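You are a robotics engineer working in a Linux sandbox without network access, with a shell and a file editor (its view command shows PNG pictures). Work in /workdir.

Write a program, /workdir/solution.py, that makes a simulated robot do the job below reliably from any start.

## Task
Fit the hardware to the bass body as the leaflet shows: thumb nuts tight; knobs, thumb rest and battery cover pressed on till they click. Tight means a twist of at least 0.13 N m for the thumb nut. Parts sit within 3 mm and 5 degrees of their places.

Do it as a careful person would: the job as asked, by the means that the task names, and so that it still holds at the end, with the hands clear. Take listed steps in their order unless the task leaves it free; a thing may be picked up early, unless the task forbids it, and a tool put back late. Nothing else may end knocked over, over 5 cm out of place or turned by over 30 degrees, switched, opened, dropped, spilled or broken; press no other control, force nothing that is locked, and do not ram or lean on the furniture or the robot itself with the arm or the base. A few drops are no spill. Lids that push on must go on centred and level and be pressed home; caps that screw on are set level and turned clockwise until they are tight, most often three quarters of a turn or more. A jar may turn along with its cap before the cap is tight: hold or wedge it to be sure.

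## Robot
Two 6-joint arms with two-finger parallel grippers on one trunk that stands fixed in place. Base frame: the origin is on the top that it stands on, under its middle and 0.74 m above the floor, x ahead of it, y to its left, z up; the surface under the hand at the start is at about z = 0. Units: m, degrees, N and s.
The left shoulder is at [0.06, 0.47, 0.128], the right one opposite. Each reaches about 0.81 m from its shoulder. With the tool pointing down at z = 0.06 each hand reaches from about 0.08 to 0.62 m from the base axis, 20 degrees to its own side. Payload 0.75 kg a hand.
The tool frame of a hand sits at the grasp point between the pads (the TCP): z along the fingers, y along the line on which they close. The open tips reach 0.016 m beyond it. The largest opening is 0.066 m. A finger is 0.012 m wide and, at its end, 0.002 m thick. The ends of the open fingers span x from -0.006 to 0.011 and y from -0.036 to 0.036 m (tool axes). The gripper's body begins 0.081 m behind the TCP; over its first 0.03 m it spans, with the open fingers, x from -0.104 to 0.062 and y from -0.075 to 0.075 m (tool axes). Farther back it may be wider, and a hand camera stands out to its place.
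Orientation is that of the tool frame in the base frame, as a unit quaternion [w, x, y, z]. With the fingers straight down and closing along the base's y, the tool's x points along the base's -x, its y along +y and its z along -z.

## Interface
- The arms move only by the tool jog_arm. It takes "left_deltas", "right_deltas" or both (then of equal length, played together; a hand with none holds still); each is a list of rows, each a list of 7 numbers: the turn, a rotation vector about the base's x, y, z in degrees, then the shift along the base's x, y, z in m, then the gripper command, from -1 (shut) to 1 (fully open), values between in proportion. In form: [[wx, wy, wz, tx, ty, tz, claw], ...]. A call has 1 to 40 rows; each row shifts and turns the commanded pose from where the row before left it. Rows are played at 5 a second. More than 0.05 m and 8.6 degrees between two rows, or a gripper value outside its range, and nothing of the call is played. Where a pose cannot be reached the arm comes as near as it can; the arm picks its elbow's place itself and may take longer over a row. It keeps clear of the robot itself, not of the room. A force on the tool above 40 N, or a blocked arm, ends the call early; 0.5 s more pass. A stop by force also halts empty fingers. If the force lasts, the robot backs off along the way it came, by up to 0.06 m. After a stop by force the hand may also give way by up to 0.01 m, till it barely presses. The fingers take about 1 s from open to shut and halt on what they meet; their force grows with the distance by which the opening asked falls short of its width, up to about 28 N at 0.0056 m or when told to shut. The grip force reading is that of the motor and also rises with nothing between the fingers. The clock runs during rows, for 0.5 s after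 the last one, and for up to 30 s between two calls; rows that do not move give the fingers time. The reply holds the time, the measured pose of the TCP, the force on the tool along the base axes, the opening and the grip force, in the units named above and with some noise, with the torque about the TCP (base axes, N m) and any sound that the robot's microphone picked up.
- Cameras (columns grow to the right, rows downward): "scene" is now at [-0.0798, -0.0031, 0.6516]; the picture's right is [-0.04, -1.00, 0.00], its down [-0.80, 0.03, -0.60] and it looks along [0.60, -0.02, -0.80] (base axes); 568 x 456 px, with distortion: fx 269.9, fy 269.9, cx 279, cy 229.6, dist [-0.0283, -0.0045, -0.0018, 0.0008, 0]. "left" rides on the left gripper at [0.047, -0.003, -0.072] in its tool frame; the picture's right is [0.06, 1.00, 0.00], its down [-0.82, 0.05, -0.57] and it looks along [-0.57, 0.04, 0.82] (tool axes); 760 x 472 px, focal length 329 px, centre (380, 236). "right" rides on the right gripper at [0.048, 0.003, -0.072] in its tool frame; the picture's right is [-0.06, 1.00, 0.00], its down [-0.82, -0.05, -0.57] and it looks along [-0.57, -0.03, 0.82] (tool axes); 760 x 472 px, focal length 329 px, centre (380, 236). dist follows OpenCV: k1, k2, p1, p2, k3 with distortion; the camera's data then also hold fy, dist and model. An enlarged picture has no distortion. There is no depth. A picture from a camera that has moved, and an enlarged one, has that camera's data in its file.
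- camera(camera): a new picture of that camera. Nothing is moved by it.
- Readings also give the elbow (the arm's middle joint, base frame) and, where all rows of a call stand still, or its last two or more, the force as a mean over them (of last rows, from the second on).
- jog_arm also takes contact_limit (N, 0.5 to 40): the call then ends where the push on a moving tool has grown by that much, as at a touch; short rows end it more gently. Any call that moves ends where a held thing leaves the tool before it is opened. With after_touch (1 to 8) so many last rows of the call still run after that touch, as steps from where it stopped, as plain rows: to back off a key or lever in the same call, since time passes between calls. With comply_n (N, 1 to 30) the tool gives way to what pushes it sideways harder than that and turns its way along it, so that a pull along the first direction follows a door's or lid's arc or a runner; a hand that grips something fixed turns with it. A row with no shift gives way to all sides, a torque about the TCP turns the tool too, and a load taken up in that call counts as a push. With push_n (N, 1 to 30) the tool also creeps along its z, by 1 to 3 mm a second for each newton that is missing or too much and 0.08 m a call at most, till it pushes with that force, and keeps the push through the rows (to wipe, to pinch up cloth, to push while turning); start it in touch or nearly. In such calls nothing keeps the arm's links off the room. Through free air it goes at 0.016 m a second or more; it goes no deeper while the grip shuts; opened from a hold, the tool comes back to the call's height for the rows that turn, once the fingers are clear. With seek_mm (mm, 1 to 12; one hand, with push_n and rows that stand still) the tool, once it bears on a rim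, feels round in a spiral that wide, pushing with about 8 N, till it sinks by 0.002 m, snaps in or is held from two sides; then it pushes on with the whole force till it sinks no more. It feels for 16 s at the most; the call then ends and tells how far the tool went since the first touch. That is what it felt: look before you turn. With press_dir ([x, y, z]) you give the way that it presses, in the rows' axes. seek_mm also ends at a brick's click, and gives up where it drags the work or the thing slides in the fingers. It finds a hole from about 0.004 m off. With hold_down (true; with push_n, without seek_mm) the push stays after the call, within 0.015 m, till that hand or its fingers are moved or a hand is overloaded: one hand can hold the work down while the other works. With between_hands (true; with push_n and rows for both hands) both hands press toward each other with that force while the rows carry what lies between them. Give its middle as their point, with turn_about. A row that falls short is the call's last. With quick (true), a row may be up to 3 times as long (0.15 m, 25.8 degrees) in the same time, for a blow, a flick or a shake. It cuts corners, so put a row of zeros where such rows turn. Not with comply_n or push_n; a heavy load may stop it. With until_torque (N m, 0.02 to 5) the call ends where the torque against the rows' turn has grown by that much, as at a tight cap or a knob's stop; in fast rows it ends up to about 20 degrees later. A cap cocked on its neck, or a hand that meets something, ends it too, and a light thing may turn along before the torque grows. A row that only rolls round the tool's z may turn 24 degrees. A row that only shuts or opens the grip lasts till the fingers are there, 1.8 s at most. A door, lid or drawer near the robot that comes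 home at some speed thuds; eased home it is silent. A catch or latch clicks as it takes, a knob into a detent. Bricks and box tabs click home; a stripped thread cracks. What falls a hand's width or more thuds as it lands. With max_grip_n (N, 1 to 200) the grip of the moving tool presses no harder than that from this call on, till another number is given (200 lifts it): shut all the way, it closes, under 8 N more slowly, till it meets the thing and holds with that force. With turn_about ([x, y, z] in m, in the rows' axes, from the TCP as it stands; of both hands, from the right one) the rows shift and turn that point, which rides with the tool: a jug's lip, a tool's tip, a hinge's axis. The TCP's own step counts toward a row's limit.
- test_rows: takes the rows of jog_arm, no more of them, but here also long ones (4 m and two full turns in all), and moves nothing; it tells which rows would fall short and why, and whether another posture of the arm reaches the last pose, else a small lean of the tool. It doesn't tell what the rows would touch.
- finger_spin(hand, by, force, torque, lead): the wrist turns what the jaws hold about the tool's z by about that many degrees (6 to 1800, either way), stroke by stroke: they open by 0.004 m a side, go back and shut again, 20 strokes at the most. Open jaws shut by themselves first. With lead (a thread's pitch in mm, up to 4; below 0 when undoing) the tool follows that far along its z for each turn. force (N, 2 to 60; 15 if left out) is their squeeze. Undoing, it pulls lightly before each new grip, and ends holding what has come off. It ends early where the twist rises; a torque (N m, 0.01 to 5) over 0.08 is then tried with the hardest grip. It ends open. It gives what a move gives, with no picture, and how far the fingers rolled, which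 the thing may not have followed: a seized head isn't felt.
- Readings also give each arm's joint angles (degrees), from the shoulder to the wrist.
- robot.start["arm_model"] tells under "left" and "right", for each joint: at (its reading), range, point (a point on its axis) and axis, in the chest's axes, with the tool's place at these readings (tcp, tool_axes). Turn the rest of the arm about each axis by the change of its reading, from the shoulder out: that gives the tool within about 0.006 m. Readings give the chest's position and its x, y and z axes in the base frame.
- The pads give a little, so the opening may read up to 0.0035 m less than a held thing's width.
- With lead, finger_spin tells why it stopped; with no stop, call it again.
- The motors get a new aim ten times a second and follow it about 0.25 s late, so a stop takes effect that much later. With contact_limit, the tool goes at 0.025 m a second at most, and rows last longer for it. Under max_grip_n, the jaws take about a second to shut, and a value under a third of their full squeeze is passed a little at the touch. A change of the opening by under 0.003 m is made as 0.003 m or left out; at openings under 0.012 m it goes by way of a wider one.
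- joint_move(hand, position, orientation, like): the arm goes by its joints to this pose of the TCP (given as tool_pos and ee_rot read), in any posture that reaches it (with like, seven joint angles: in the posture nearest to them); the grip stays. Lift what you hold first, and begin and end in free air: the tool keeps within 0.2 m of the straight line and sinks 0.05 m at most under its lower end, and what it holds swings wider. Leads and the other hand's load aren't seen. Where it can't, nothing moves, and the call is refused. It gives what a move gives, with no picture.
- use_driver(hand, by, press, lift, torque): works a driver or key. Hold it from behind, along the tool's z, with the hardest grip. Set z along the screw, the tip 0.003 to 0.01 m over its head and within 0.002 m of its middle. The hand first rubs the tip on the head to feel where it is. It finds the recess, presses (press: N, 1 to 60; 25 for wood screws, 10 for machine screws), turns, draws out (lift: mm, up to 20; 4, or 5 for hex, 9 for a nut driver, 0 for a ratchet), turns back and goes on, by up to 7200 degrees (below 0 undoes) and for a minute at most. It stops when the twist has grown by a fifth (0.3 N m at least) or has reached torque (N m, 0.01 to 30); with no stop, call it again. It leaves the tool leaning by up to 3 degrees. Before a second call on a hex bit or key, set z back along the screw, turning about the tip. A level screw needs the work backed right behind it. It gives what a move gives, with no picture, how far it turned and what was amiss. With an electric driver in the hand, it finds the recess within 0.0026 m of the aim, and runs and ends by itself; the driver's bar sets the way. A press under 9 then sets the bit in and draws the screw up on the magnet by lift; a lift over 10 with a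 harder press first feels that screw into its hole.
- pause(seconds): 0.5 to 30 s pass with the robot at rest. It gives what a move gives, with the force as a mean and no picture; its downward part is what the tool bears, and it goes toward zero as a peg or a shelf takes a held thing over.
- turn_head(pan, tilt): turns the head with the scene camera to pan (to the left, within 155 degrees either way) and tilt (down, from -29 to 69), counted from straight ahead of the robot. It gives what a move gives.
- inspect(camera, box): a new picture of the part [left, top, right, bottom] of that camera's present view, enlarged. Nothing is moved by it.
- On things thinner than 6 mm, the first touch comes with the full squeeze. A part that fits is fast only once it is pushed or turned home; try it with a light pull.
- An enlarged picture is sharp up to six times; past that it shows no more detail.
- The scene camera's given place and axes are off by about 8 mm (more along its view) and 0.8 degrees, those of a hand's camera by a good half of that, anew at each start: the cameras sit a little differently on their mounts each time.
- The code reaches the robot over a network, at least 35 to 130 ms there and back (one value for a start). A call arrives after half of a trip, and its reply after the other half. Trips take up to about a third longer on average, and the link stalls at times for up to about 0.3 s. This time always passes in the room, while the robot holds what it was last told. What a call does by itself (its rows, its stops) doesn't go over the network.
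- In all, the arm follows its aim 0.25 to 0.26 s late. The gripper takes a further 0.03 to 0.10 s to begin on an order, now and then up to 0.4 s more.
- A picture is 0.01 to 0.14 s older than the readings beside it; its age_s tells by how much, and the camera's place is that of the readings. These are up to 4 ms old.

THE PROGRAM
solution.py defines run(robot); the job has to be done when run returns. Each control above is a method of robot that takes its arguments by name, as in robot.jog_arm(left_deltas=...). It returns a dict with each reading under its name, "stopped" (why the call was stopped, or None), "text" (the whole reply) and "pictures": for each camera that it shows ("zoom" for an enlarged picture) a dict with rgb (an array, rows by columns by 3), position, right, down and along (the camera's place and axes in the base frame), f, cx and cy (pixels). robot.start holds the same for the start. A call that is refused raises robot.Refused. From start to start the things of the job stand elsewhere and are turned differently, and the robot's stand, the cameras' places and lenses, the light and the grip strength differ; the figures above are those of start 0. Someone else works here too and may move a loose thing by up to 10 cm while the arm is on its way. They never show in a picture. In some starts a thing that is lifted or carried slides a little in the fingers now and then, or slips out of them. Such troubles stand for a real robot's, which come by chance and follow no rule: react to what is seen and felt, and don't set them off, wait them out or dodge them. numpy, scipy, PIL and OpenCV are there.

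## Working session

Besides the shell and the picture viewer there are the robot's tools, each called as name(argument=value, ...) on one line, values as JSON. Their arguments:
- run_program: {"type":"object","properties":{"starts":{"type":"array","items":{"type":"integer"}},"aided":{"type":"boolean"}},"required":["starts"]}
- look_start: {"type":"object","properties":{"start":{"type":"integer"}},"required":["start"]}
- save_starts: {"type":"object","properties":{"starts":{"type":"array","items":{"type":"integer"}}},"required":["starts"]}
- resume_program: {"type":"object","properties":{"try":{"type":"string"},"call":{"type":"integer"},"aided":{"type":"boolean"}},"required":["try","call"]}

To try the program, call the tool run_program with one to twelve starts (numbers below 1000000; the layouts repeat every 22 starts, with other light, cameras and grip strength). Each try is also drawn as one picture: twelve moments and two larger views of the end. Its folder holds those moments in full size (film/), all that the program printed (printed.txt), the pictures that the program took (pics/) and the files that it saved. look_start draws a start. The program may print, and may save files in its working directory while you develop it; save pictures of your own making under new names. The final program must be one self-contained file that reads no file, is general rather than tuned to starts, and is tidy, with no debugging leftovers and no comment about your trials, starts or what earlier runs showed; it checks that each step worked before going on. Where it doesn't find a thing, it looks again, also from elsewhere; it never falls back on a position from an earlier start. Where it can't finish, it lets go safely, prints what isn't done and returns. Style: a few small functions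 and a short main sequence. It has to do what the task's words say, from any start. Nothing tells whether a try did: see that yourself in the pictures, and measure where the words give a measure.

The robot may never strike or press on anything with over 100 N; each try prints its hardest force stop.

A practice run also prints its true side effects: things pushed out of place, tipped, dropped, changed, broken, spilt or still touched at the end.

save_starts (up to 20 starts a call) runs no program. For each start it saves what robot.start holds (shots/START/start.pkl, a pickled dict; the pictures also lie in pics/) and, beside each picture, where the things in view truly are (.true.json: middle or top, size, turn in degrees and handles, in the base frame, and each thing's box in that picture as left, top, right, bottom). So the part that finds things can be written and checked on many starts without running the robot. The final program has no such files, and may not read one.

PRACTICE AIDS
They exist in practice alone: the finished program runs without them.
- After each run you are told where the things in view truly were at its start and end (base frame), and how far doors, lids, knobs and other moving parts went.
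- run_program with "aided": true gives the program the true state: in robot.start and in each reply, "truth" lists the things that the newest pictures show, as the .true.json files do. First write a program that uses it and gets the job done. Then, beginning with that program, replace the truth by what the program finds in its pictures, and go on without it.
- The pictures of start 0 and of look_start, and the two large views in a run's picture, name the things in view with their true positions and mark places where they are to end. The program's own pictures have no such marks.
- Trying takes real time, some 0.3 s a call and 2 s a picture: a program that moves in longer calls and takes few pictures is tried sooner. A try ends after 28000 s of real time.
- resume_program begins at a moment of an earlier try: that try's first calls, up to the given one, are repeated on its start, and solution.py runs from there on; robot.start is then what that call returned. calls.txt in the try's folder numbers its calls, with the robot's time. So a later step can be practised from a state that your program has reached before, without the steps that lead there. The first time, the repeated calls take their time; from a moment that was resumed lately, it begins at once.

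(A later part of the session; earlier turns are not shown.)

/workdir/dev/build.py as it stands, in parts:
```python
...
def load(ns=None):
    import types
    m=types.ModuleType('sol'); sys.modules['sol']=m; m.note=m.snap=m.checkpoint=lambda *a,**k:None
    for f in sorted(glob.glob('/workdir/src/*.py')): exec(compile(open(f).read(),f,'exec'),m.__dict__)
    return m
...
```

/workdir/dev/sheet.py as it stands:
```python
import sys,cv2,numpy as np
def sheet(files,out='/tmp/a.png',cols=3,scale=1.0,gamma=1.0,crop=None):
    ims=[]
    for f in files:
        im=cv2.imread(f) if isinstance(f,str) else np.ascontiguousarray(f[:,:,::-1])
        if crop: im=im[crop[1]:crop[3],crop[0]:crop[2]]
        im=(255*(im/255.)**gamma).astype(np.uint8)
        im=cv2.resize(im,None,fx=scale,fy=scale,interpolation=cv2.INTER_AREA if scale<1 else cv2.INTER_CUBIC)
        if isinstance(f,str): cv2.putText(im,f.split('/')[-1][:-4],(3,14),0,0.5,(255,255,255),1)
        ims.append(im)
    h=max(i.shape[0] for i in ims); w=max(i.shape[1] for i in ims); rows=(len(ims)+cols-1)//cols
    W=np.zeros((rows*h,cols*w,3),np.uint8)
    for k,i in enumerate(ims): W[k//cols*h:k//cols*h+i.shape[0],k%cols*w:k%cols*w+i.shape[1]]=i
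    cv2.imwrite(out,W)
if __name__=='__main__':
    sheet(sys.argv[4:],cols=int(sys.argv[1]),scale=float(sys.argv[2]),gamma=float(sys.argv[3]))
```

```bash
cd /workdir && awk '$1>=109 && $1<=135' runs/031_start50/log.txt | cut -c1-200; echo ...; awk '$1>=359 && $1<=445' runs/031_start50/log.txt | cut -c1-200; ls runs/031_start50 | head -20
```

```text
109 291s TROUBLE control plate BACK tilt 0
111 296s TROUBLE control plate DROP
113 298s   TRUTHS [([73.0, 7.0, 16.0], 180)]
113 298s TROUBLE control plate 
122 323s   examine control plate 0.68 0.62 0.93 (72.3 5.6 29.4 105.5°) 177.72 0
122 323s TROUBLE control plate no hand can take the control plate
131 370s   examine control plate 0.79 0.59 0.93 (72.3 5.3 28.8 105.6°) 177.46 0
131 370s TROUBLE control plate no hand can take the control plate
...
359 1296s CK 3
359 1296s LEG pickup left 38.00 0.00 fit (432.8 404.8 0.0 -171.0°) (280.4 33.6 26.0 -88.4°) 0.00
361 1299s   sight pickup 0.98 0.59 0.87 [-0.04  0.03  0.04] [-0.86 -0.33 -0.18]
363 1305s   settle 1 [ 0.02  0.02 -0.03] [ 0.19  0.32 -0.3 ]
364 1307s   down [ 0.    0.03 -0.11] [-0.05 -1.    0.55]
365 1308s   grip 37.40 38.00 33.00 [-0.03 -0.15 -0.06] [ 0.36 -1.16  1.63]
369 1314s TROUBLE pickup DROP
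371 1316s   TRUTHS [([420.0, 380.0, 19.0], 90)]
371 1316s TROUBLE pickup 
380 1332s   examine pickup 0.94 0.82 0.90 (407.6 374.1 18.4 3.8°) 89.96 0
380 1332s LEG pickup left 27.90 33.75 turn (407.6 374.1 18.4 -176.2°) (358.4 347.4 52.0 150.0°) 4.52
382 1339s   sight pickup 0.94 0.53 0.82 [0. 0. 0.] [0. 0. 0.]
382 1339s TROUBLE pickup the pickup lies otherwise than was thought
387 1348s LEG pickup left 27.90 33.75 turn (433.2 384.8 18.1 134.2°) (358.4 353.3 52.0 150.0°) 4.53
389 1354s   sight pickup 0.89 0.41 0.82 [0.08 0.11 0.02] [ 0.15 -3.36 -0.56]
391 1360s   settle 1 [-0.01 -0.02 -0.12] [ 0.07  0.9  -0.41]
392 1362s   down [ 0.09 -0.23 -0.45] [0.75 0.5  0.55]
393 1363s   grip 27.40 27.90 32.30 [ 0.08 -0.24 -0.17] [1.42 0.72 1.84]
396 1373s   held 0.98 0.98 0.64 [ 0.51 -0.44 -0.26] [ 0.85  0.18 -0.37] [ 0.7  -0.52 -0.06] [ 0.96  0.1  -0.45]
397 1376s   settle 0 [ 0.44  0.   -0.3 ] [-0.8   0.69 -0.52]
398 1378s   laid [-0.48 -0.26  0.44] [ 0.94 -0.37  0.01]
405 1388s   examine pickup 0.88 0.86 1.00 (351.2 357.8 48.9 147.5°) 89.92 0
405 1388s LEG pickup left 38.00 33.75 turn (351.2 357.8 48.9 147.5°) (360.5 372.4 19.1 90.0°) 2.72
407 1397s   sight pickup 0.84 0.45 1.00 [0. 0. 0.] [0. 0. 0.]
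407 1397s TROUBLE pickup the pickup lies otherwise than was thought
412 1407s LEG pickup left 38.00 33.75 turn (364.8 381.8 48.8 -32.4°) (374.0 365.4 19.1 90.0°) 2.73
414 1412s   sight pickup 0.87 0.45 1.00 [-0.36 -0.09 -0.15] [ 0.91 -1.2   0.23]
415 1415s    > jog_arm stopped in row 8 (left hand): the force on the tool passed its limit at 50 N (the readings are from after the stop) {'stops so far': '1, the hardest at 50 N'}
415 1415s TROUBLE pickup stopped in row 8 (left hand): the force on the tool passed its limit at 50 N (the readings are from after the stop); the commanded pose is now the measured one
416 1416s    > pause  {'stops so far': '1, the hardest at 50 N'}
417 1417s    > jog_arm  {'stops so far': '1, the hardest at 50 N'}
418 1419s    > jog_arm  {'stops so far': '1, the hardest at 50 N'}
419 1424s    > jog_arm  {'stops so far': '1, the hardest at 50 N'}
420 1425s    > joint_move  {'stops so far': '1, the hardest at 50 N'}
420 1425s LEG pickup left 38.00 33.75 turn (365.7 380.6 49.0 147.5°) (355.7 362.7 19.1 60.0°) 2.94
421 1430s    > jog_arm  {'stops so far': '1, the hardest at 50 N'}
422 1430s   sight pickup 0.95 0.54 1.00 [-0.57 -0.01 -0.01] [13.29  7.92  0.33]
422 1430s TROUBLE pickup the pickup lies otherwise than was thought
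423 1432s    > pause  {'stops so far': '1, the hardest at 50 N'}
424 1433s    > jog_arm  {'stops so far': '1, the hardest at 50 N'}
425 1435s    > jog_arm  {'stops so far': '1, the hardest at 50 N'}
426 1440s    > jog_arm  {'stops so far': '1, the hardest at 50 N'}
427 1440s    > joint_move  {'stops so far': '1, the hardest at 50 N'}
427 1440s LEG pickup left 38.00 33.75 turn (379.0 388.5 49.4 147.5°) (369.0 362.7 19.1 60.0°) 2.92
428 1446s    > jog_arm  {'stops so far': '1, the hardest at 50 N'}
429 1446s   sight pickup 0.93 0.53 1.00 [-0.58  0.   -0.01] [-0.27 -0.06 -0.26]
430 1448s    > jog_arm stopped in row 8 (left hand): the force on the tool passed its limit at 47 N (the readings are from after the stop) {'stops so far': '2, the hardest at 50 N'}
430 1448s TROUBLE pickup stopped in row 8 (left hand): the force on the tool passed its limit at 47 N (the readings are from after the stop); the commanded pose is now the measured one
431 1450s    > pause  {'stops so far': '2, the hardest at 50 N'}
432 1451s    > jog_arm  {'stops so far': '2, the hardest at 50 N'}
433 1453s    > jog_arm  {'stops so far': '2, the hardest at 50 N'}
434 1457s    > jog_arm  {'stops so far': '2, the hardest at 50 N'}
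435 1458s    > joint_move  {'stops so far': '2, the hardest at 50 N'}
435 1458s LEG pickup left 38.00 33.75 turn (378.7 388.4 49.1 -32.5°) (358.7 365.4 19.1 90.0°) 4.23
436 1464s    > jog_arm  {'stops so far': '2, the hardest at 50 N'}
437 1464s   sight pickup 0.94 0.53 0.78 [-0.46 -0.11 -0.25] [12.82  7.81  0.65]
437 1464s TROUBLE pickup the pickup lies otherwise than was thought
438 1466s    > pause  {'stops so far': '2, the hardest at 50 N'}
439 1466s    > jog_arm  {'stops so far': '2, the hardest at 50 N'}
440 1468s    > jog_arm  {'stops so far': '2, the hardest at 50 N'}
441 1473s    > jog_arm  {'stops so far': '2, the hardest at 50 N'}
442 1474s    > joint_move  {'stops so far': '2, the hardest at 50 N'}
442 1474s LEG pickup left 38.00 33.75 turn (391.5 396.2 49.7 -32.8°) (360.0 365.4 19.1 90.0°) 2.73
443 1479s    > jog_arm  {'stops so far': '2, the hardest at 50 N'}
444 1479s   sight pickup 0.86 0.47 1.00 [-0.26 -0.2   0.06] [ 0.04  0.17 -0.69]
445 1482s    > jog_arm stopped in row 8 (left hand): the force on the tool passed its limit at 46 N (the readings are from after the stop) {'stops so far': '3, the hardest at 50 N'}
445 1482s TROUBLE pickup stopped in row 8 (left hand): the force on the tool passed its limit at 46 N (the readings are from after the stop); the commanded pose is now the measured one
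calls.txt
ck_0.pkl
ck_1.pkl
ck_2.pkl
ck_3.pkl
ck_4.pkl
ck_base.pkl
film
film.png
log.pkl
log.txt
pics
printed.txt
snap_0047_part.jpg
snap_0054_held.jpg
snap_0061_part.jpg
snap_0078_examine.jpg
snap_0080_close.jpg
snap_0083_part.jpg
snap_0090_held.jpg
```

```bash
cd /workdir && awk '$1>=500 && $1<=600' runs/031_start48/log.txt | cut -c1-200 | head -50; echo; awk '$1>=273 && $1<=352' runs/031_start48/log.txt | cut -c1-200; cat dev/snaps.sh
```

```text
501 1024s    > jog_arm  {'stops so far': '1, the hardest at 42 N'}
502 1025s    > jog_arm  {'stops so far': '1, the hardest at 42 N'}
502 1025s TROUBLE knob DROP
503 1027s    > pause  {'stops so far': '1, the hardest at 42 N'}
504 1027s   TRUTHS [([369.0, -103.0, 17.0], 90)]
504 1027s TROUBLE knob 
505 1028s    > pause  {'stops so far': '1, the hardest at 42 N'}
506 1029s    > jog_arm  {'stops so far': '1, the hardest at 42 N'}
507 1031s    > jog_arm  {'stops so far': '1, the hardest at 42 N'}
508 1036s    > jog_arm  {'stops so far': '1, the hardest at 42 N'}
509 1036s    > joint_move  {'stops so far': '1, the hardest at 42 N'}
510 1040s    > jog_arm  {'stops so far': '1, the hardest at 42 N'}
511 1040s   body 436 [0.04 0.01 0.01] [0.5  0.39 0.92]
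512 1040s   fitted knob 0.17 1.00 [ 1.15  0.42 -0.02] [ 0.14 -0.07 10.13]
513 1043s    > jog_arm  {'stops so far': '1, the hardest at 42 N'}
515 1045s    > jog_arm  {'stops so far': '1, the hardest at 42 N'}
516 1045s   examine knob 0.11 0.08 0.70 (299.6 -87.9 45.2 -87.0°) 88.28 -4.59
517 1051s    > jog_arm  {'stops so far': '1, the hardest at 42 N'}
518 1052s    > joint_move  {'stops so far': '1, the hardest at 42 N'}
519 1052s    > joint_move  {'stops so far': '1, the hardest at 42 N'}
525 1052s   again [0. 0. 0.] [0. 0. 0.]
526 1058s    > jog_arm  {'stops so far': '1, the hardest at 42 N'}
527 1058s   body 445 [ 0.03 -0.01 -0.05] [ 0.13 -0.1   0.91]
528 1058s   fitted knob 0.16 1.00 [ 0.67  0.63 -0.01] [-0.02  0.11  6.01]
529 1061s    > jog_arm  {'stops so far': '1, the hardest at 42 N'}
531 1063s    > jog_arm  {'stops so far': '1, the hardest at 42 N'}
532 1063s   examine knob 0.58 0.45 0.70 (380.6 -122.1 65.9 87.4°) 48.21 27.94
533 1066s    > jog_arm  {'stops so far': '1, the hardest at 42 N'}
535 1069s    > jog_arm  {'stops so far': '1, the hardest at 42 N'}
536 1069s   examine knob 0.80 0.69 0.64 (396.6 -17.5 49.3 -105.0°) 175.14 -25.03
537 1075s    > jog_arm  {'stops so far': '1, the hardest at 42 N'}
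538 1078s    > jog_arm  {'stops so far': '1, the hardest at 42 N'}
539 1079s    > jog_arm  {'stops so far': '1, the hardest at 42 N'}
541 1079s   body 0 [ 0.  0. -0.] [-0. -0. -0.]
542 1080s    > pause  {'stops so far': '1, the hardest at 42 N'}
543 1080s   body 0 [ 0. -0.  8.] [-36.15 -42.77  -0.  ]
544 1082s    > pause  {'stops so far': '1, the hardest at 42 N'}
545 1085s    > jog_arm  {'stops so far': '1, the hardest at 42 N'}
546 1089s    > jog_arm  {'stops so far': '1, the hardest at 42 N'}
547 1089s   body 338 [-0.   -0.06  0.06] [-0.02  0.11  0.73]
548 1089s   fitted knob 0.17 1.00 [ 1.35  0.09 -0.01] [-0.05  0.01  9.89]
549 1091s    > jog_arm  {'stops so far': '1, the hardest at 42 N'}
551 1094s    > jog_arm  {'stops so far': '1, the hardest at 42 N'}
552 1094s   examine knob 0.60 0.17 0.62 (291.0 -107.2 13.4 61.0°) 113.86 -40.58
553 1100s    > jog_arm  {'stops so far': '1, the hardest at 42 N'}
555 1107s    > jog_arm  {'stops so far': '1, the hardest at 42 N'}
557 1109s    > jog_arm  {'stops so far': '1, the hardest at 42 N'}
559 1109s   body 223 [-0.08  0.02 -0.04] [-0.32 -0.04  0.3 ]
560 1114s    > jog_arm  {'stops so far': '1, the hardest at 42 N'}
561 1114s   body 400 [-0.07 -0.01  0.04] [0.37 0.06 0.53]

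273 546s    > jog_arm stopped in row 6 (right hand): the held thing left the tool 
273 546s TROUBLE saddle stopped in row 6 (right hand): the held thing left the tool; the commanded pose is now the measured one
283 563s   examine saddle 0.91 0.86 0.82 (347.6 -165.6 4.9 144.2°) 94.24 -3.93
283 563s LEG saddle right 30.00 34.58 fetch (346.8 -166.5 8.9 144.2°) (331.4 -218.6 7.0 174.3°) 7.77
285 577s   sight saddle 0.92 0.50 1.00 [ 0.09 -0.05 -1.02] [-0.79  0.61 -6.3 ]
290 590s   settle 4 [ 1.46  0.86 -2.03] [2.75 2.59 6.99]
291 592s    > jog_arm stopped in row 6 (right hand): the force on the tool passed its limit at 42 N (the readings are from after the stop) {'stops so far': '1, the hardest at 42 N'}
291 592s TROUBLE saddle stopped in row 6 (right hand): the force on the tool passed its limit at 42 N (the readings are from after the stop); the commanded pose is now the measured one
292 594s    > pause  {'stops so far': '1, the hardest at 42 N'}
293 594s    > jog_arm  {'stops so far': '1, the hardest at 42 N'}
294 596s    > jog_arm  {'stops so far': '1, the hardest at 42 N'}
295 601s    > jog_arm  {'stops so far': '1, the hardest at 42 N'}
296 602s    > joint_move  {'stops so far': '1, the hardest at 42 N'}
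296 602s TROUBLE saddle no hand can take the saddle
297 610s    > jog_arm  {'stops so far': '1, the hardest at 42 N'}
298 611s    > jog_arm  {'stops so far': '1, the hardest at 42 N'}
300 614s    > jog_arm  {'stops so far': '1, the hardest at 42 N'}
301 614s   examine saddle 0.92 0.85 0.82 (347.5 -165.6 4.7 144.0°) 94.16 -3.93
301 614s LEG saddle right 30.00 34.58 fetch (346.7 -166.5 8.6 144.0°) (297.9 -187.9 7.0 144.0°) 9.04
302 623s    > jog_arm  {'stops so far': '1, the hardest at 42 N'}
303 623s   sight saddle 0.86 0.41 1.00 [0.27 0.15 1.94] [ 0.66 -1.29 -0.07]
304 626s    > jog_arm  {'stops so far': '1, the hardest at 42 N'}
304 626s   settle 0 [-0.17  0.49 -0.18] [-0.04  0.11 -0.84]
305 628s    > jog_arm  {'stops so far': '1, the hardest at 42 N'}
305 628s   down [ 0.11 -0.13 -0.02] [ 1.25 -0.1   0.01]
306 629s    > jog_arm  {'stops so far': '1, the hardest at 42 N'}
306 629s   grip 29.70 30.00 33.40 [-0.04 -0.07 -0.12] [ 0.47 -1.17 -0.27]
307 632s    > jog_arm  {'stops so far': '1, the hardest at 42 N'}
308 634s    > jog_arm  {'stops so far': '1, the hardest at 42 N'}
309 634s   held 0.83 0.93 0.75 [ 0.13 -0.49 -0.32] [-0.26 -0.27 -0.07] [ 0.27 -4.75 -0.86] [-0.88 -0.48  2.45]
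310 637s    > jog_arm  {'stops so far': '1, the hardest at 42 N'}
310 637s   settle 0 [ 0.2   0.18 -0.11] [ 0.81  0.06 -0.4 ]
311 638s    > jog_arm  {'stops so far': '1, the hardest at 42 N'}
311 638s   laid [ 0.11 -0.41 -0.05] [0.15 1.38 0.09]
312 639s    > jog_arm  {'stops so far': '1, the hardest at 42 N'}
313 641s    > jog_arm  {'stops so far': '1, the hardest at 42 N'}
314 644s    > jog_arm  {'stops so far': '1, the hardest at 42 N'}
315 645s    > jog_arm  {'stops so far': '1, the hardest at 42 N'}
317 648s    > jog_arm  {'stops so far': '1, the hardest at 42 N'}
318 648s   examine saddle 0.73 0.70 1.00 (306.3 -172.7 7.9 -34.8°) 89.88 0.86
318 648s LEG saddle right 30.00 45.00 turn (306.3 -172.3 7.1 -34.8°) (436.3 14.9 42.7 150.0°) 4.61
319 653s    > jog_arm  {'stops so far': '1, the hardest at 42 N'}
320 653s   sight saddle 0.96 0.50 1.00 [0. 0. 0.] [0. 0. 0.]
320 653s TROUBLE saddle the saddle lies otherwise than was thought
321 655s    > pause  {'stops so far': '1, the hardest at 42 N'}
322 656s    > jog_arm  {'stops so far': '1, the hardest at 42 N'}
323 658s    > jog_arm  {'stops so far': '1, the hardest at 42 N'}
324 662s    > jog_arm  {'stops so far': '1, the hardest at 42 N'}
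325 663s    > joint_move  {'stops so far': '1, the hardest at 42 N'}
325 663s LEG saddle right 30.00 56.25 turn (297.7 -186.5 7.2 -34.9°) (455.2 3.5 42.7 -90.0°) 6.55
326 667s    > jog_arm  {'stops so far': '1, the hardest at 42 N'}
327 667s   sight saddle 0.94 0.44 1.00 [ 0.18 -0.08 -0.56] [-0.24  0.61  0.4 ]
328 670s    > jog_arm  {'stops so far': '1, the hardest at 42 N'}
329 673s    > jog_arm  {'stops so far': '1, the hardest at 42 N'}
329 673s   settle 1 [-0.21  0.04 -0.06] [-0.01 -0.21 -0.01]
330 675s    > jog_arm  {'stops so far': '1, the hardest at 42 N'}
330 675s   down [-0.25  0.14  0.05] [-0.35 -0.56 -0.45]
331 676s    > jog_arm  {'stops so far': '1, the hardest at 42 N'}
331 676s   grip 29.00 30.00 32.90 [0.11 0.24 0.06] [ 0.16 -0.34  0.91]
332 678s    > jog_arm  {'stops so far': '1, the hardest at 42 N'}
333 683s    > jog_arm  {'stops so far': '1, the hardest at 42 N'}
334 683s   held 0.97 0.98 0.68 [ 0.42  1.35 -0.09] [ 0.08 -0.06  0.04] [ 0.21  0.48 -0.18] [-0.46 -0.03  1.65]
335 686s    > jog_arm  {'stops so far': '1, the hardest at 42 N'}
335 686s   settle 0 [-0.17  0.12 -0.01] [0.04 0.81 0.28]
336 688s    > jog_arm  {'stops so far': '1, the hardest at 42 N'}
336 688s   laid [ 0.17 -0.95  0.2 ] [ 1.01  0.1  -0.76]
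337 689s    > jog_arm  {'stops so far': '1, the hardest at 42 N'}
338 691s    > jog_arm  {'stops so far': '1, the hardest at 42 N'}
339 695s    > jog_arm  {'stops so far': '1, the hardest at 42 N'}
340 696s    > jog_arm  {'stops so far': '1, the hardest at 42 N'}
342 702s    > jog_arm  {'stops so far': '1, the hardest at 42 N'}
343 702s   examine saddle 0.85 0.66 1.00 (457.5 3.9 33.4 -89.9°) 9.83 -8.40
343 702s LEG saddle right 14.00 8.00 fit (456.4 4.0 41.8 90.1°) (439.1 -34.2 45.0 -3.2°) 2.71
344 708s    > jog_arm  {'stops so far': '1, the hardest at 42 N'}
345 708s   sight saddle 0.68 0.26 1.00 [ 0.02 -0.23 -0.34] [ 1.35  2.02 -4.05]
346 712s    > jog_arm  {'stops so far': '1, the hardest at 42 N'}
347 714s    > jog_arm  {'stops so far': '1, the hardest at 42 N'}
347 714s   settle 1 [-0.16  0.02 -0.  ] [-0.07 -0.23 -0.88]
348 716s    > jog_arm  {'stops so far': '1, the hardest at 42 N'}
348 716s   down [-0.07 -0.    0.25] [ 0.06  0.26 -0.6 ]
349 717s    > jog_arm  {'stops so far': '1, the hardest at 42 N'}
349 717s   grip 12.90 14.00 32.50 [ 0.17 -0.16  0.29] [0.09 0.57 1.59]
350 720s    > jog_arm  {'stops so far': '1, the hardest at 42 N'}
351 720s TROUBLE saddle BACK tilt 10
352 722s    > jog_arm  {'stops so far': '1, the hardest at 42 N'}
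#!/bin/bash
# usage: snaps.sh run cols pattern...
r=$1; c=$2; shift 2; f=""
for p in "$@"; do f="$f $(ls /workdir/runs/$r/snap_*$p*.jpg 2>/dev/null)"; done
python3 - $c $(echo $f | tr ' ' '\n' | sort -u) <<'P'
import sys,cv2; sys.path.insert(0,'/workdir/dev')
from sheet import sheet
sheet([cv2.imread(f)[:,:,::-1] for f in sys.argv[2:]],cols=int(sys.argv[1]))
P
```

```bash
cd /workdir && cat src/g_arm.py && python3 - <<'E'
import pickle,numpy as np
L=pickle.load(open('runs/031_start50/log.pkl','rb'))
print(type(L),len(L))
for i in range(411,417):
    e=L[i]
    print(i,type(e), [str(x)[:700] for x in e] if not isinstance(e,dict) else {k:str(v)[:700] for k,v in e.items()})
E
```

```text
# ---------------------------------------------------------------- the arms

UPPER_ARM, FOREARM, WRIST_TO_TCP, SHOULDER_HEIGHT = np.array([59.55, 0.0, 300.0]), 300.0, 200.0, 128.0
JOINT_LOW = np.array([-170, -100, 19, -120, 15, -170]) * DEG
JOINT_HIGH = np.array([170, 68.5, 170, 120, 122, 170]) * DEG
FULL_OPENING = 66.0
TIPS = np.array([3.2, 0.0, 15.5])
FINGERS_DOWN = np.diag([-1.0, 1.0, -1.0, 1.0])


def about(axis, angles):
    """Rotation matrices about the y axis (1) or the z axis (2), for any number of angles."""
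    i, j = (2, 0) if axis == 1 else (0, 1)
    matrices = np.zeros(np.shape(angles) + (3, 3))
    matrices[..., axis, axis] = 1
    matrices[..., i, i] = matrices[..., j, j] = np.cos(angles)
    matrices[..., j, i], matrices[..., i, j] = np.sin(angles), -np.sin(angles)
    return matrices


def forward(shoulder, joints):
    """The tool's pose, and the places of the upper arm's bend, the elbow and the wrist."""
    q = np.moveaxis(joints, -1, 0)
    upper = about(2, q[0]) @ about(1, q[1])
    fore = upper @ about(1, q[2])
    hand = fore @ about(2, q[3]) @ about(1, q[4]) @ about(2, q[5])
    elbow = shoulder + upper @ UPPER_ARM
    wrist = elbow + FOREARM * fore[..., 2]
    pose = np.zeros(hand.shape[:-2] + (4, 4))
    pose[..., :3, :3], pose[..., :3, 3], pose[..., 3, 3] = hand, wrist + WRIST_TO_TCP * hand[..., 2], 1
    return pose, (shoulder + UPPER_ARM[2] * upper[..., 2], elbow, wrist)


def solve_joints(shoulder, poses):
    """Elbow-up joint angles for tool poses; a pose that is too far gets a straight arm."""
    x, y, z = np.moveaxis(poses[..., :3, 3] - WRIST_TO_TCP * poses[..., :3, 2] - shoulder, -1, 0)
    upper, bend = norm(UPPER_ARM), np.arctan2(UPPER_ARM[0], UPPER_ARM[2])
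    fold = np.arccos(np.clip((x * x + y * y + z * z - upper ** 2 - FOREARM ** 2) / (2 * upper * FOREARM), -1, 1))
    waist = np.arctan2(y, x)
    lift = np.arctan2(np.hypot(x, y), z) - np.arctan2(FOREARM * np.sin(fold), upper + FOREARM * np.cos(fold)) - bend
    hand = np.swapaxes(about(2, waist) @ about(1, lift + fold + bend), -1, -2) @ poses[..., :3, :3]
    return np.stack([waist, lift, fold + bend, np.arctan2(hand[..., 1, 2], hand[..., 0, 2]),
                     np.arccos(np.clip(hand[..., 2, 2], -1, 1)), np.arctan2(hand[..., 2, 1], -hand[..., 2, 0])], -1)


def picture_pose(picture):
    axes = Rotation.from_matrix(np.array([picture["right"], picture["down"], picture["along"]]).T)
    return pose_of(axes.as_matrix(), 1000 * np.array(picture["position"]))


class Arm:
    """One arm. Its joints are soft, so it knows how they are read, how they sag and how they stick."""
    SAG = np.array([0, 0, 1.15, 0, -0.55, 0]) * DEG
    STICK = np.array([0.14, 0.72, 0.25, 0.15, 0.05, 0.13]) * DEG
    RUN_UP = np.array([1, 1.5, 3.5, -2.5, -3, 2]) * DEG

    def __init__(self, robot, hand):
        self.robot, self.hand = robot, hand
        self.signs = np.array([1, 1, 1, 1, 1, 1] if hand == "right" else [-1, 1, 1, -1, 1, -1])
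        self.nominal_shoulder = np.r_[SHOULDERS[hand], SHOULDER_HEIGHT]
        self.shoulder, self.offsets = self.nominal_shoulder, np.zeros(6)
        self.take_reading(robot.start)
        self.mount = inverse(forward(self.shoulder, self.read)[0]) @ picture_pose(robot.start["pictures"][hand])
        self.eye = self.mount
        self.slack, self.claw = np.zeros(6), FULL_OPENING
        self.held, self.grip = None, None
        self.aimed, self.clicks = self.tool[:3, :3], 0
        self.mishaps = []  # tool poses at which a step has failed

    def take_reading(self, reply):
        """Notes the joint angles, made more exact than they are rounded by the reading of the tool's pose."""
        self.reply, self.opening = reply, 1000 * reply[self.hand + "_grip_width"]
        rounded = np.delete(reply[self.hand + "_joint angles"], 2) * DEG * self.signs
        rotation = Rotation.from_quat(np.roll(reply[self.hand + "_ee_rot"], -1)).as_matrix()
        poses = forward(self.nominal_shoulder, rounded + np.vstack([np.zeros(6), 1e-4 * np.eye(6)]))[0]
        rates = np.array([gap(other, poses[0]) / 1e-4 / spread(0.07, 0.1) for other in poses[1:]])
        miss = gap(pose_of(rotation, 1000 * np.array(reply[self.hand + "_tool_pos"])), poses[0]) / spread(0.07, 0.1)
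        self.read = rounded + np.linalg.solve(rates @ rates.T + np.eye(6) / (0.05 * DEG) ** 2, rates @ miss)

    @property
    def joints(self):
        return self.read + self.offsets

    @property
    def tool(self):
        return forward(self.shoulder, self.joints)[0]

    def solve(self, poses):
        return solve_joints(self.shoulder, poses)

    def room_to_move(self, joints):
        """The least angle that is left to a joint's limit, as commanded or in truth."""
        both = np.stack([joints, joints - self.offsets - self.SAG])
        return np.minimum(both - JOINT_LOW, JOINT_HIGH - both).min((0, -1))

    def call(self, control, **arguments):
        try:
            self.take_reading(getattr(self.robot, control)(**arguments))
        except self.robot.Refused as refusal:
            raise Trouble(f"{control} was refused: {refusal}") from refusal
        self.clicks += any(sound in str(self.reply.get("heard")) for sound in ("snap", "click"))
        return self.reply

    def jump(self, pose):
        """Moves by the joints to a pose, as it is read."""
        orientation = np.roll(Rotation.from_matrix(pose[:3, :3]).as_quat(), 1)
        self.call("joint_move", hand=self.hand, position=(pose[:3, 3] / 1000).tolist(), orientation=orientation.tolist())
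        self.aimed = pose[:3, :3]

    def play(self, steps, **options):
        """Plays steps of the commanded pose; returns whether the torque that was asked for has ended them."""
        rows = np.insert(np.array(steps) / spread(1, 1000), 6, 2 * self.claw / FULL_OPENING - 1, axis=1).tolist()
        for step in steps:
            self.aimed = turn(step[:3]) @ self.aimed
        for first in range(0, len(rows), 40):
            stopped = self.call("jog_arm", **{self.hand + "_deltas": rows[first:first + 40]}, **options)["stopped"]
            if stopped and "torque grew" in stopped:
                return True
            if stopped:
                raise Trouble(stopped)
        return False

    def follow(self, path):
        """Moves through joint angles, one per row, allowing for the play in each joint."""
        aims, slack, last = [self.joints + self.slack * self.STICK], self.slack, self.joints
        for joints in path:
            slack = np.clip(slack + (joints - last) / self.STICK * 4, -1, 1)
            aims.append(joints + slack * self.STICK)
            last = joints
        poses = forward(self.nominal_shoulder, np.array(aims) - self.offsets - self.SAG)[0]
        self.slack, steps = slack, []
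        for before, after in zip(poses, poses[1:]):
            step = gap(after, before)
            count = int(max(norm(step[:3]) / (8.4 * DEG), norm(step[3:]) / 48)) + 1
            steps += [step / count] * count
        self.play(steps + [np.zeros(6)])

    def glide(self, goal, pace=8):
        """Moves the tool along a straight line by about pace mm a row, easing in at the end."""
        start = self.tool
        step = gap(goal, start)
        shares = eased(max(norm(step[3:]) / pace, norm(step[:3]) / (4 * DEG)))
        self.follow(self.solve(np.array([moved(start, share * step) for share in shares])))

    def settle(self, goal, within, tries=5):
        """Runs up to the goal from one side again and again till the tool stands over it within so many mm."""
        joints = self.solve(goal)
        run_up = self.RUN_UP * [1, 1, np.clip((joints[2] - JOINT_LOW[2]) / self.RUN_UP[2], 0.3, 1), 1, 1, 1]
        for attempt in range(tries):
            gain = 1 if attempt == 0 or norm(miss[3:5]) > 2 else 0.7 / np.sqrt(attempt)
            aim = self.joints + gain * (joints - self.joints)
            away = [self.joints + share * (aim - run_up - self.joints) for share in (0.5, 1, 1)]
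            self.follow(away + [aim - (1 - share) * run_up for share in eased(3)])
            miss = gap(goal, self.tool)
            if norm(miss[3:5]) < within and abs(miss[5]) < 2.5 and norm(miss[:3]) < max(within, 0.6) * DEG:
                break
        note("  settle", attempt, miss)

    def relax(self):
        """Brings the command to the middle of the joints' play, so that the tool stays put when it is shaken."""
        aims = np.array([self.joints + self.slack * self.STICK, self.joints])
        before, after = forward(self.nominal_shoulder, aims - self.offsets - self.SAG)[0]
        self.slack = np.zeros(6)
        self.play([gap(after, before)])

    def roll(self, angle, pace=23.5 * DEG, wait=0, **options):
        """Turns the last joint alone to an angle, after so many rows; returns whether a torque stopped it."""
        rows = int(abs(angle - self.read[5]) / pace) + 1
        axis = self.aimed[:, 2]
        stopped = self.play([np.zeros(6)] * wait + [np.r_[axis * (angle - self.read[5]) / rows, 0, 0, 0]] * rows, **options)
        if stopped:
            self.aimed = turn(axis * (self.read[5] - angle)) @ self.aimed
        return stopped

    def push(self, force, rows):
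        self.play(np.zeros((rows, 6)), push_n=force, press_dir=[0, 0, -1])

    def set_opening(self, opening, **options):
        self.claw = min(opening, FULL_OPENING)
        self.play(np.zeros((1, 6)), **options)

    def look(self, around=None, zoom=1.0):
        """A view from the hand's camera with the fingers marked as hidden; enlarged around a point if asked."""
        if zoom == 1:
            picture = self.robot.camera(camera=self.hand)["pictures"][self.hand]
        else:
            plain = View(self.robot.start["pictures"][self.hand], self.tool @ self.eye)
            picture = enlarge(self.robot, self.hand, plain.project(around), plain.rgb.shape, zoom)
        return self.view(picture)

    def view(self, picture):
        view = View(picture, self.tool @ self.eye)
        view.hide(fingers(self.opening) + knuckles(self.opening), self.tool, 0.4)
        return view


def eased(rows):
    """Shares of a way, one per row, that start gently and end slowly."""
    time = np.linspace(0, 1, int(1.5 * rows) + 3)[1:]
    return 1 - (1 - time) ** 2 * (1 + 2 * time)


def enlarge(robot, camera, pixel, shape, zoom):
    size = np.array(shape[1::-1])
    half = size / zoom / 2
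    middle = np.clip(pixel, half, size - half)
    box = [int(edge) for edge in np.r_[middle - half, middle + half]]
    return robot.inspect(camera=camera, box=box)["pictures"]["zoom"]
<class 'list'> 751
411 <class 'tuple'> ['joint_move', "{'hand': 'left', 'position': [0.3, 0.47009875125154577, 0.28], 'orientation': [0.0, 0.0, 1.0, 0.0]}", "{'stopped': None, 'text': 'time: 1406.8\\nleft_tool_pos: [0.2992, 0.4704, 0.2809]\\nleft_ee_rot: [0.0, -0.003, 1.0, 0.002]\\nleft_contact_force: [0.9, 0.1, 4.0]\\nleft_ft_torque: [0.0, 0.18, 0.02]\\nleft_grip_width: 0.066\\nleft_gripper_force: 0.1\\nleft_joint angles: [0.0, -21.8, 0.0, 101.8, -0.2, 100.1, 0.4]\\nleft_elbow: [0.004, 0.4701, 0.429]\\nright_tool_pos: [0.3002, -0.4703, 0.2767]\\nright_ee_rot: [-0.008, 0.0, 1.0, 0.001]\\nright_contact_force: [0.3, 0.0, -0.2]\\nright_ft_torque: [-0.03, 0.03, -0.05]\\nright_grip_width: 0.0656\\nright_gripper_force: 0.1\\nright_joint angles: [-0.2, -21.2, 0.0, 102.1, 0.1, 100.0, -0.1]\\nright_elbow: [0.007, -0.4699, 0.429]\\nchest position: [0.0001, 0.0001, 0.1281]\\"]
412 <class 'tuple'> ['jog_arm', "{'left_deltas': [[-2.23640932573195e-16, -5.0288446497311706e-14, 1.5661956615577785e-14, 5.684341886080802e-16, 0.0, 0.0, 1.0], [1.932400660708672, 1.4927838958898167, -5.694006046892982, 0.006884430506082083, -0.005672479530591716, -0.012199994226949002, 1.0], [1.932400660708672, 1.4927838958898167, -5.694006046892982, 0.006884430506082083, -0.005672479530591716, -0.012199994226949002, 1.0], [1.8948532331091794, 0.862985947675582, -5.909592227127198, 0.004059402110598597, -0.006469614836290759, -0.00898991246867935, 1.0], [1.8948532331091794, 0.862985947675582, -5.909592227127198, 0.004059402110598597, -0.006469614836290759, -0.00898991246867935, 1.0], [1.9351203229814562, 0.90978336591261",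 '{\'stopped\': None, \'text\': "time: 1412.0\\nleft_tool_pos: [0.3323, 0.3188, 0.1264]\\nleft_ee_rot: [-0.147, 0.814, 0.491, 0.275]\\nleft_contact_force: [1.2, -0.8, 3.8]\\nleft_mean force: [0.67, -1.05, 3.2]\\nleft_ft_torque: [0.13, 0.15, 0.1]\\nleft_grip_width: 0.066\\nleft_gripper_force: 0.2\\nleft_joint angles: [50.1, 1.0, 0.0, 116.8, -34.9, 78.4, -55.6]\\nleft_elbow: [0.102, 0.4199, 0.4268]\\nright_tool_pos: [0.3002, -0.4703, 0.2767]\\nright_ee_rot: [-0.008, 0.0, 1.0, 0.001]\\nright_contact_force: [0.4, -0.4, 0.2]\\nright_mean force: [0.26, 0.12, -0.18]\\nright_ft_torque: [0.0, 0.0, 0.0]\\nright_grip_width: 0.0656\\nright_gripper_force: 0.1\\nright_joint angles: [-0.2, -21.2, 0.0, 102.1, 0.1, 100.0, -0.1]\\nr']
413 <class 'tuple'> ['inspect', "{'camera': 'left', 'box': [156, 0, 603, 277]}", "{'stopped': None, 'text': '1.70 times; it has an f, cx and cy of its own', '1.70 times; it has an f, cx and cy of its own': '', 'truth': [{'name': 'bass body', 'centre': [0.277, 0.001, 0.028], 'size': [0.413, 0.284, 0.056], 'yaw': -88.0, 'tilt': 0, 'foot_top_z': [0.0, 0.056]}, {'name': 'pickup', 'centre': [0.357, 0.371, 0.05], 'size': [0.038, 0.1, 0.028], 'yaw': -32.0, 'tilt': 90, 'foot_top_z': [0.0, 0.1]}, {'name': 'pickup', 'centre': [0.33, 0.469, 0.014], 'size': [0.038, 0.1, 0.028], 'yaw': -111.0, 'tilt': 0, 'foot_top_z': [0.0, 0.028]}, {'name': 'preamp module', 'centre': [0.481, 0.213, 0.009], 'size': [0.05, 0.026, 0.018], 'yaw': 53.0, 'tilt': 0, 'foot_top_z': [0.0, 0.018]}, {'name': 'bl"]
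414 <class 'tuple'> ['jog_arm', "{'left_deltas': [[-0.8285084368328615, -2.9046431224880407, 0.4465026166360193, 0.018376963668720464, 0.014265145569486038, -0.01150027350284924, 0.5757575757575757], [-0.7994713442411446, -2.3953860823383777, -0.31269543099941827, 0.01556032134042141, 0.013176035563815731, -0.011349780172981355, 0.5757575757575757], [0.0, 0.0, 0.0, 0.0, 0.0, 0.0, 0.5757575757575757], [-0.0571025565454347, 0.6844426639881072, -0.10323001186777184, -0.001764739835489138, 0.00034988717047951923, -0.002748881145420967, 0.5757575757575757], [0.06031874538109197, 0.9526504507245769, -0.15065389283308536, -0.0025696002461378384, 0.0016085896306100268, -0.005479826548030104, 0.5757575757575757], [0.0665329969922571", '{\'stopped\': \'stopped in row 8 (left hand): the force on the tool passed its limit at 50 N (the readings are from after the stop); the commanded pose is now the measured one\', \'text\': "time: 1414.8\\nleft_tool_pos: [0.3678, 0.3434, 0.1112]\\nleft_ee_rot: [-0.109, 0.815, 0.474, 0.316]\\nleft_contact_force: [-2.0, 1.8, 2.7]\\nleft_ft_torque: [-0.07, 0.03, -0.11]\\nleft_grip_width: 0.0519\\nleft_gripper_force: 0.1\\nleft_joint angles: [44.5, 0.7, 0.0, 121.8, -42.9, 67.5, -54.5]\\nleft_elbow: [0.1049, 0.4258, 0.427]\\nright_tool_pos: [0.3002, -0.4703, 0.2767]\\nright_ee_rot: [-0.008, 0.0, 1.0, 0.001]\\nright_contact_force: [0.1, -0.2, 0.2]\\nright_ft_torque: [0.0, 0.01, -0.02]\\nright_grip_width: 0.0656\\nrigh']
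415 <class 'tuple'> ['pause', "{'seconds': 1}", "{'stopped': None, 'text': 'time: 1416.3\\nleft_tool_pos: [0.3679, 0.3432, 0.1114]\\nleft_ee_rot: [-0.108, 0.814, 0.476, 0.316]\\nleft_contact_force: [-2.1, 1.3, 0.9]\\nleft_mean force: [-1.9, 1.69, 1.03]\\nleft_ft_torque: [-0.07, -0.07, -0.12]\\nleft_grip_width: 0.052\\nleft_gripper_force: 0.1\\nleft_joint angles: [44.5, 0.7, 0.0, 121.7, -42.9, 67.5, -54.3]\\nleft_elbow: [0.1049, 0.4258, 0.427]\\nright_tool_pos: [0.3002, -0.4703, 0.2767]\\nright_ee_rot: [-0.008, 0.0, 1.0, 0.001]\\nright_contact_force: [-0.5, 0.1, 0.6]\\nright_mean force: [0.02, -0.09, -0.07]\\nright_ft_torque: [0.02, 0.03, -0.04]\\nright_grip_width: 0.0656\\nright_gripper_force: 0.1\\nright_joint angles: [-0.2, -21.2, 0.0, 102.1, 0.1, 100.0,"]
416 <class 'tuple'> ['jog_arm', "{'left_deltas': [[0.0, 0.0, 0.0, 0.0, 0.0, 0.0, 0.5757575757575757]]}", '{\'stopped\': None, \'text\': "time: 1417.1\\nleft_tool_pos: [0.3679, 0.3432, 0.1114]\\nleft_ee_rot: [-0.108, 0.814, 0.476, 0.316]\\nleft_contact_force: [-2.3, 1.1, -0.5]\\nleft_mean force: [-1.57, 2.03, 0.15]\\nleft_ft_torque: [-0.06, -0.03, -0.13]\\nleft_grip_width: 0.052\\nleft_gripper_force: 0.0\\nleft_joint angles: [44.5, 0.7, 0.0, 121.7, -42.9, 67.5, -54.3]\\nleft_elbow: [0.1049, 0.4258, 0.427]\\nright_tool_pos: [0.3002, -0.4703, 0.2767]\\nright_ee_rot: [-0.008, 0.0, 1.0, 0.001]\\nright_contact_force: [0.0, 1.4, 1.0]\\nright_mean force: [-0.35, -0.13, 0.15]\\nright_ft_torque: [-0.03, -0.01, -0.01]\\nright_grip_width: 0.0656\\nright_gripper_force: 0.0\\nright_joint angles: [-0.2, -21.2, 0.0, 102.1, 0.1, 100']
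```

```bash
cd /workdir && cat src/f_parts.py src/a_geometry.py; grep -h -A12 "fitted thumb rest" runs/030_start2[35]/log.txt | grep -E "tips|pressed" | head
```

```text
# ---------------------------------------------------------------- finding the room and the loose parts

def find_leaflet(view):
    shape = Shape([LEAFLET])
    poses = search(view, shape, [upright(550, 0, 0, yaw * DEG) for yaw in np.arange(-15, 15.1, 1.5)], 220, 5, 4)
    fits = [refine(view, shape, pose, spread((0.1, 0.1, 3), (20, 20, 0.5)), 8) for pose in poses]
    return max(fits, key=lambda fit: fit.support)


def find_table(view):
    """The y of the table's right and left edges and the x of its far one, each seen as a dark crease."""
    def crease(corner, size, axis):
        grey, shown = flatten(view, np.log(view.smooth.mean(2) + 10), np.eye(4), corner, size, 2)
        dip = ndimage.gaussian_filter1d(grey, 2.5, axis=1 - axis, order=2)
        dip *= ndimage.minimum_filter(shown, 15)
        return corner[axis] + 2 * np.argmax(np.clip(dip, -0.01, 0.01).mean(axis))

    return crease((250, -760), (200, 110), 1), crease((250, 480), (200, 110), 1), crease((660, -560), (90, 550), 0)


def filled(image, holes):
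    """The image with each pixel in a hole taken from the nearest one outside."""
    return image[tuple(ndimage.distance_transform_edt(holes, return_distances=False, return_indices=True))]


def colour_maps(view):
    """For each colour of the kit, how well each pixel has it, judged against the table around it."""
    small = cv2.resize(view.rgb, None, fx=0.25, fy=0.25, interpolation=cv2.INTER_AREA)
    covered = cv2.resize(view.hidden, small.shape[1::-1], interpolation=cv2.INTER_NEAREST)
    table = cv2.resize(cv2.medianBlur(filled(small, covered), 2 * int(view.f / 45) + 1), view.rgb.shape[1::-1])
    r, g, b = np.moveaxis(np.log((view.smooth + 10) / (table + np.float32(10))), 2, 0)
    light, cool, green = (r + g + b) / 3, b - r, g - (r + b) / 2

    def above(value, low, high):
        return np.clip((value - low) / (high - low), 0, 1) * (view.hidden == 0)

    maps = {"black": above(-light, 0.5, 0.9) * above(cool, -0.5, -0.3) * above(-cool, -0.9, -0.6),
            "blue": above(cool, 0.6, 0.9),
            "brass": above(-cool, 0.15, 0.45) * above(green, -0.05, 0.05),
            "pale": above(cool, 0.06, 0.14) * above(light, -1.1, -0.8) * above(-cool, -0.9, -0.6),
            "red": above(-green, 0.25, 0.45) * above(-cool, 0.2, 0.5)}
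    return maps


def silhouette(view, points, margin=0):
    mask = np.zeros_like(view.hidden)
    hull = cv2.convexHull(np.rint(view.project(points)).astype(np.int32))
    cv2.fillConvexPoly(mask, hull, 1)
    if margin:
        cv2.polylines(mask, [hull], True, 1, int(2 * margin * view.scale(points.mean(0))) + 1)
    return (mask > 0) & (view.hidden == 0)


def colour_match(view, kind, pose, maps):
    """Near 1 where the part's colour fills its outline and ends there."""
    colour = np.maximum(maps["red"], maps["pale"]) if kind.colour == "red" else maps[kind.colour]
    points = carry(pose, np.vstack(kind.shape.solids[:2]))
    inside = silhouette(view, points)
    around = silhouette(view, points, 5) & ~silhouette(view, points, 1.5)
    if not inside.any() or not around.any():
        return 0.0
    return min(1.0, 0.25 + colour[inside].mean()) * (1 - colour[around].mean()) ** 2


def has_colour(view, kind, pose):
    """Whether a red or a blue part's colour shows within its outline; other colours are too like their surroundings."""
    r, g, b = view.smooth[silhouette(view, carry(pose, kind.points))].T + 10
    showing = {"red": r > 2 * g, "blue": b > 1.2 * r}.get(kind.colour, r > 0)
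    return showing.sum() > 0.04 * len(showing)


def thickest(image, blur, count):
    """The pixels around which an image is brightest."""
    density = cv2.GaussianBlur(image, (0, 0), blur)
    peaks = np.argwhere((density == cv2.dilate(density, np.ones((int(2 * blur),) * 2))) & (density > 0.1))
    return peaks[np.argsort(-density[tuple(peaks.T)])[:count], ::-1]


def seeds(view, kind, maps, count):
    """The pixels around which the part's colour is thickest."""
    width = 8 if kind.colour == "red" else np.sqrt(kind.size[0] * kind.size[1]) / 3
    return thickest(maps[kind.colour], width * view.f / 800, count)


def changes(view, bare):
    """For each pixel that is not hidden, how much it differs from an earlier picture of the bare scene."""
    now, before = np.log(view.smooth + 10), np.log(bare + 10)
    now -= cv2.blur(np.clip(now - before - np.median(now - before), -0.15, 0.15), (91, 91)) + np.median(now - before)
    near = np.ones((5, 5))
    excess = now - np.clip(now, cv2.erode(before, near), cv2.dilate(before, near))
    return np.minimum(np.linalg.norm(excess, axis=2), 0.6) * (view.hidden == 0)


def yaws_of(kind, step, rest=np.eye(4)):
    """Yaws that tell the poses of a resting part apart, spaced so that its ends move by about the step."""
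    ways = kind.ways if abs(rest[2, 2]) > 0.5 else 1
    if not ways:
        return [0.0]
    return np.linspace(0, 2 * np.pi / ways, int(np.pi * kind.size.max() / step / ways), endpoint=False)


def find_kind(view, kind, count, maps):
    """Up to count poses of parts of one kind that stand on the table, with their scores."""
    found = []
    mark = upright(-16) if kind.colour == "red" else np.eye(4)
    for pixel in seeds(view, kind, maps, count + 6):
        x, y, _ = view.cast(pixel, 0.7 * kind.high[2])
        poses = [upright(x, y, 0, yaw) @ mark for yaw in yaws_of(kind, 2.5)]
        poses = search(view, kind.shape, poses, 6 + kind.size[:2].max() / 4, 1.5)
        fits = [refine(view, kind.shape, pose, spread((0.1, 0.1, 4), (5, 5, 1)), 2) for pose in poses]
        found += [(fit.support * colour_match(view, kind, fit.pose, maps) * fit.seen ** 0.5, fit.pose) for fit in fits]
    best = []
    for score, pose in sorted(found, key=lambda entry: -entry[0]):
        if score > 0.25 and all(norm(pose[:2, 3] - other[:2, 3]) > 0.9 * kind.size[:2].min() for _, other in best):
            best.append((score, pose))
    return best[:count]


def find_any_way_up(view, kind, point, radius, step):
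    """Fits of a part that rests anyhow near a point, the likeliest first."""
    fits = []
    for rest in kind.rests:
        poses = [upright(*point, yaw) @ rest for yaw in yaws_of(kind, 2 * step, rest)]
        fits += [refine(view, kind.shape, pose, spread(4, 5), 2 * step)
                 for pose in search(view, kind.shape, poses, radius, step, 4)]
    return sorted(fits, key=lambda fit: -likelihood(fit))


def likelihood(fit):
    """The evidence for a fit; a part is taken to stand upright unless the picture says otherwise."""
    return fit.evidence + 2 * fit.face + 4 * fit.pose[2, 2]


def about_middle(kind, pose, rotation):
    """The pose after a turn about the part's middle, given in the part's axes."""
    pivot = pose_of(None, kind.middle)
    return pose @ pivot @ pose_of(turn(rotation)) @ inverse(pivot)


def squared(kind, pose):
    """The pose turned exactly into the way of resting that it is nearest to."""
    up, ups = pose[2, :3], (kind.rests[:, None] @ kind.turns)[..., 2, :3].reshape(-1, 3)
    nearest = ups[np.argmax(ups @ up)]
    axis = np.cross(nearest, up)
    return about_middle(kind, pose, axis * np.arcsin(norm(axis)) / (norm(axis) + 1e-9))


def right_way_round(view, kind, fit):
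    """The given fit, or a clearly better one with the part turned end for end or upside down."""
    axes = np.eye(3)[:3 if kind.ways == 1 else 1]
    others = [refine(view, kind.shape, about_middle(kind, fit.pose, np.pi * axis), spread(1, 4), 3.5) for axis in axes]
    best = max(others, key=likelihood)
    return best if likelihood(best) > likelihood(fit) + 3 else fit


def find_leaning(view, kind, point):
    """The best fit of a part that leans anyhow at a point."""
    rests = []
    for tilt in np.arange(10, 180, 20) * DEG:
        count = int(np.ceil(18 * np.sin(tilt) / kind.ways)) if kind.ways else 1
        rests += [kind.resting(turn([0, tilt, 0]) @ turn([0, 0, 2 * np.pi * i / count / max(kind.ways, 1)]))
                  for i in range(count)]
    yaws = np.linspace(0, 2 * np.pi, 48 if kind.long else 24, endpoint=False)
    step = np.clip(kind.size.max() / 20, 1.5, 3.5)
    starts = search(view, kind.shape, [upright(*point, yaw) @ rest for rest in rests for yaw in yaws], 7 * step, step, 60)
    fits = sorted((refine(view, kind.shape, pose, spread(15, 10), 2 * step) for pose in starts), key=likelihood)
    return max((refine(view, kind.shape, fit.pose, spread(10, 8), reach) for fit in fits[-8:] for reach in (2, 5)),
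               key=likelihood)


def find_close_up(view, kind, point):
    """The fit of a part that rests or leans anyhow right at a point."""
    flat = find_any_way_up(view, kind, point, 14, 1)[0]
    flat = right_way_round(view, kind, refine(view, kind.shape, squared(kind, flat.pose), spread((0.2, 0.2, 3), 5), 1.5))
    if flat.support > 0.85:
        return flat
    fit = right_way_round(view, kind, find_leaning(view, kind, point))
    leans = norm(gap(squared(kind, fit.pose), fit.pose)[:3]) > 5 * DEG
    return fit if likelihood(fit) > likelihood(flat) and fit.support > flat.support + 0.08 * leans else flat
"""Fits the hardware to the bass body in the leaflet's order.

Lengths are in mm and angles in radians unless a name says otherwise. Poses are 4 x 4 matrices.
"""
from contextlib import suppress
from dataclasses import dataclass, field, replace
from itertools import product

import cv2
import numpy as np
from scipy import ndimage, optimize
from scipy.spatial.transform import Rotation

DEG = np.pi / 180
UP = np.array([0.0, 0.0, 1.0])


class Trouble(Exception):
    """A step did not work."""


class OutOfTime(Exception):
    """The job has taken far longer than it should."""


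# ---------------------------------------------------------------- poses

def pose_of(rotation=None, position=(0, 0, 0)):
    pose = np.eye(4)
    if rotation is not None:
        pose[:3, :3] = rotation
    pose[:3, 3] = position
    return pose


def turn(vector):
    return cv2.Rodrigues(np.array(vector, float))[0]


def upright(x=0.0, y=0.0, z=0.0, yaw=0.0):
    return pose_of(turn([0, 0, yaw]), (x, y, z))


def twist(step):
    """The pose that turns by step[:3] and shifts by step[3:]."""
    return pose_of(turn(step[:3]), step[3:])


def inverse(pose):
    return pose_of(pose[:3, :3].T, -pose[:3, :3].T @ pose[:3, 3])


def carry(pose, points):
    """Points moved by a pose, or by each of several."""
    shift = pose[:3, 3] if pose.ndim == 2 else pose[..., None, :3, 3]
    return np.asarray(points, float) @ np.swapaxes(pose[..., :3, :3], -1, -2) + shift


def gap(goal, pose):
    """The turn and the shift, in the outer frame's axes, that take pose to goal."""
    return np.r_[Rotation.from_matrix(goal[:3, :3] @ pose[:3, :3].T).as_rotvec(), goal[:3, 3] - pose[:3, 3]]


def moved(pose, step):
    """The pose after a turn about its own origin and a shift, both in the outer frame's axes."""
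    return pose_of(turn(step[:3]) @ pose[:3, :3], pose[:3, 3] + step[3:])


def raised(pose, height):
    return pose_of(pose[:3, :3], pose[:3, 3] + height * UP)


def yaw_of(pose):
    return np.arctan2(pose[1, 0], pose[0, 0])


def tilt_of(pose):
    return np.arccos(np.clip(pose[..., 2, 2], -1, 1))


def norm(vector):
    return float(np.linalg.norm(vector))


def spread(turn_deg, shift):
    """Standard deviations of a pose; each argument is one number or three."""
    return np.r_[np.broadcast_to(turn_deg, 3) * DEG, np.broadcast_to(shift, 3)]
882 1684s   pressed 0 [-0.89 -0.82  0.16] [0.28 0.57 1.21] [-1.4, 2.2, 22.5]
883 1684s   tips [-0.81 -1.    0.11] [-0.09  0.43  1.85]
894 1703s   pressed 1 [-2.19 -1.72  0.52] [ 2.98 -1.69  0.61] [-1.1, 0.8, 28.2]
895 1703s   tips [-2.24 -1.87  0.38] [ 2.46 -2.13  0.97]
896 1769s   pressed 0 [-1.06 -0.71  0.26] [ 0.31 -0.27  1.85] [-7.1, 7.1, 19.3]
897 1769s   tips [-1.09 -0.7   0.16] [0.42 0.04 1.67]
906 1782s   pressed 1 [-2.38 -1.68  0.17] [ 1.79 -2.91  1.05] [-2.4, 2.7, 32.9]
907 1782s   tips [-2.38 -1.65  0.15] [ 1.89 -2.7   0.86]
```

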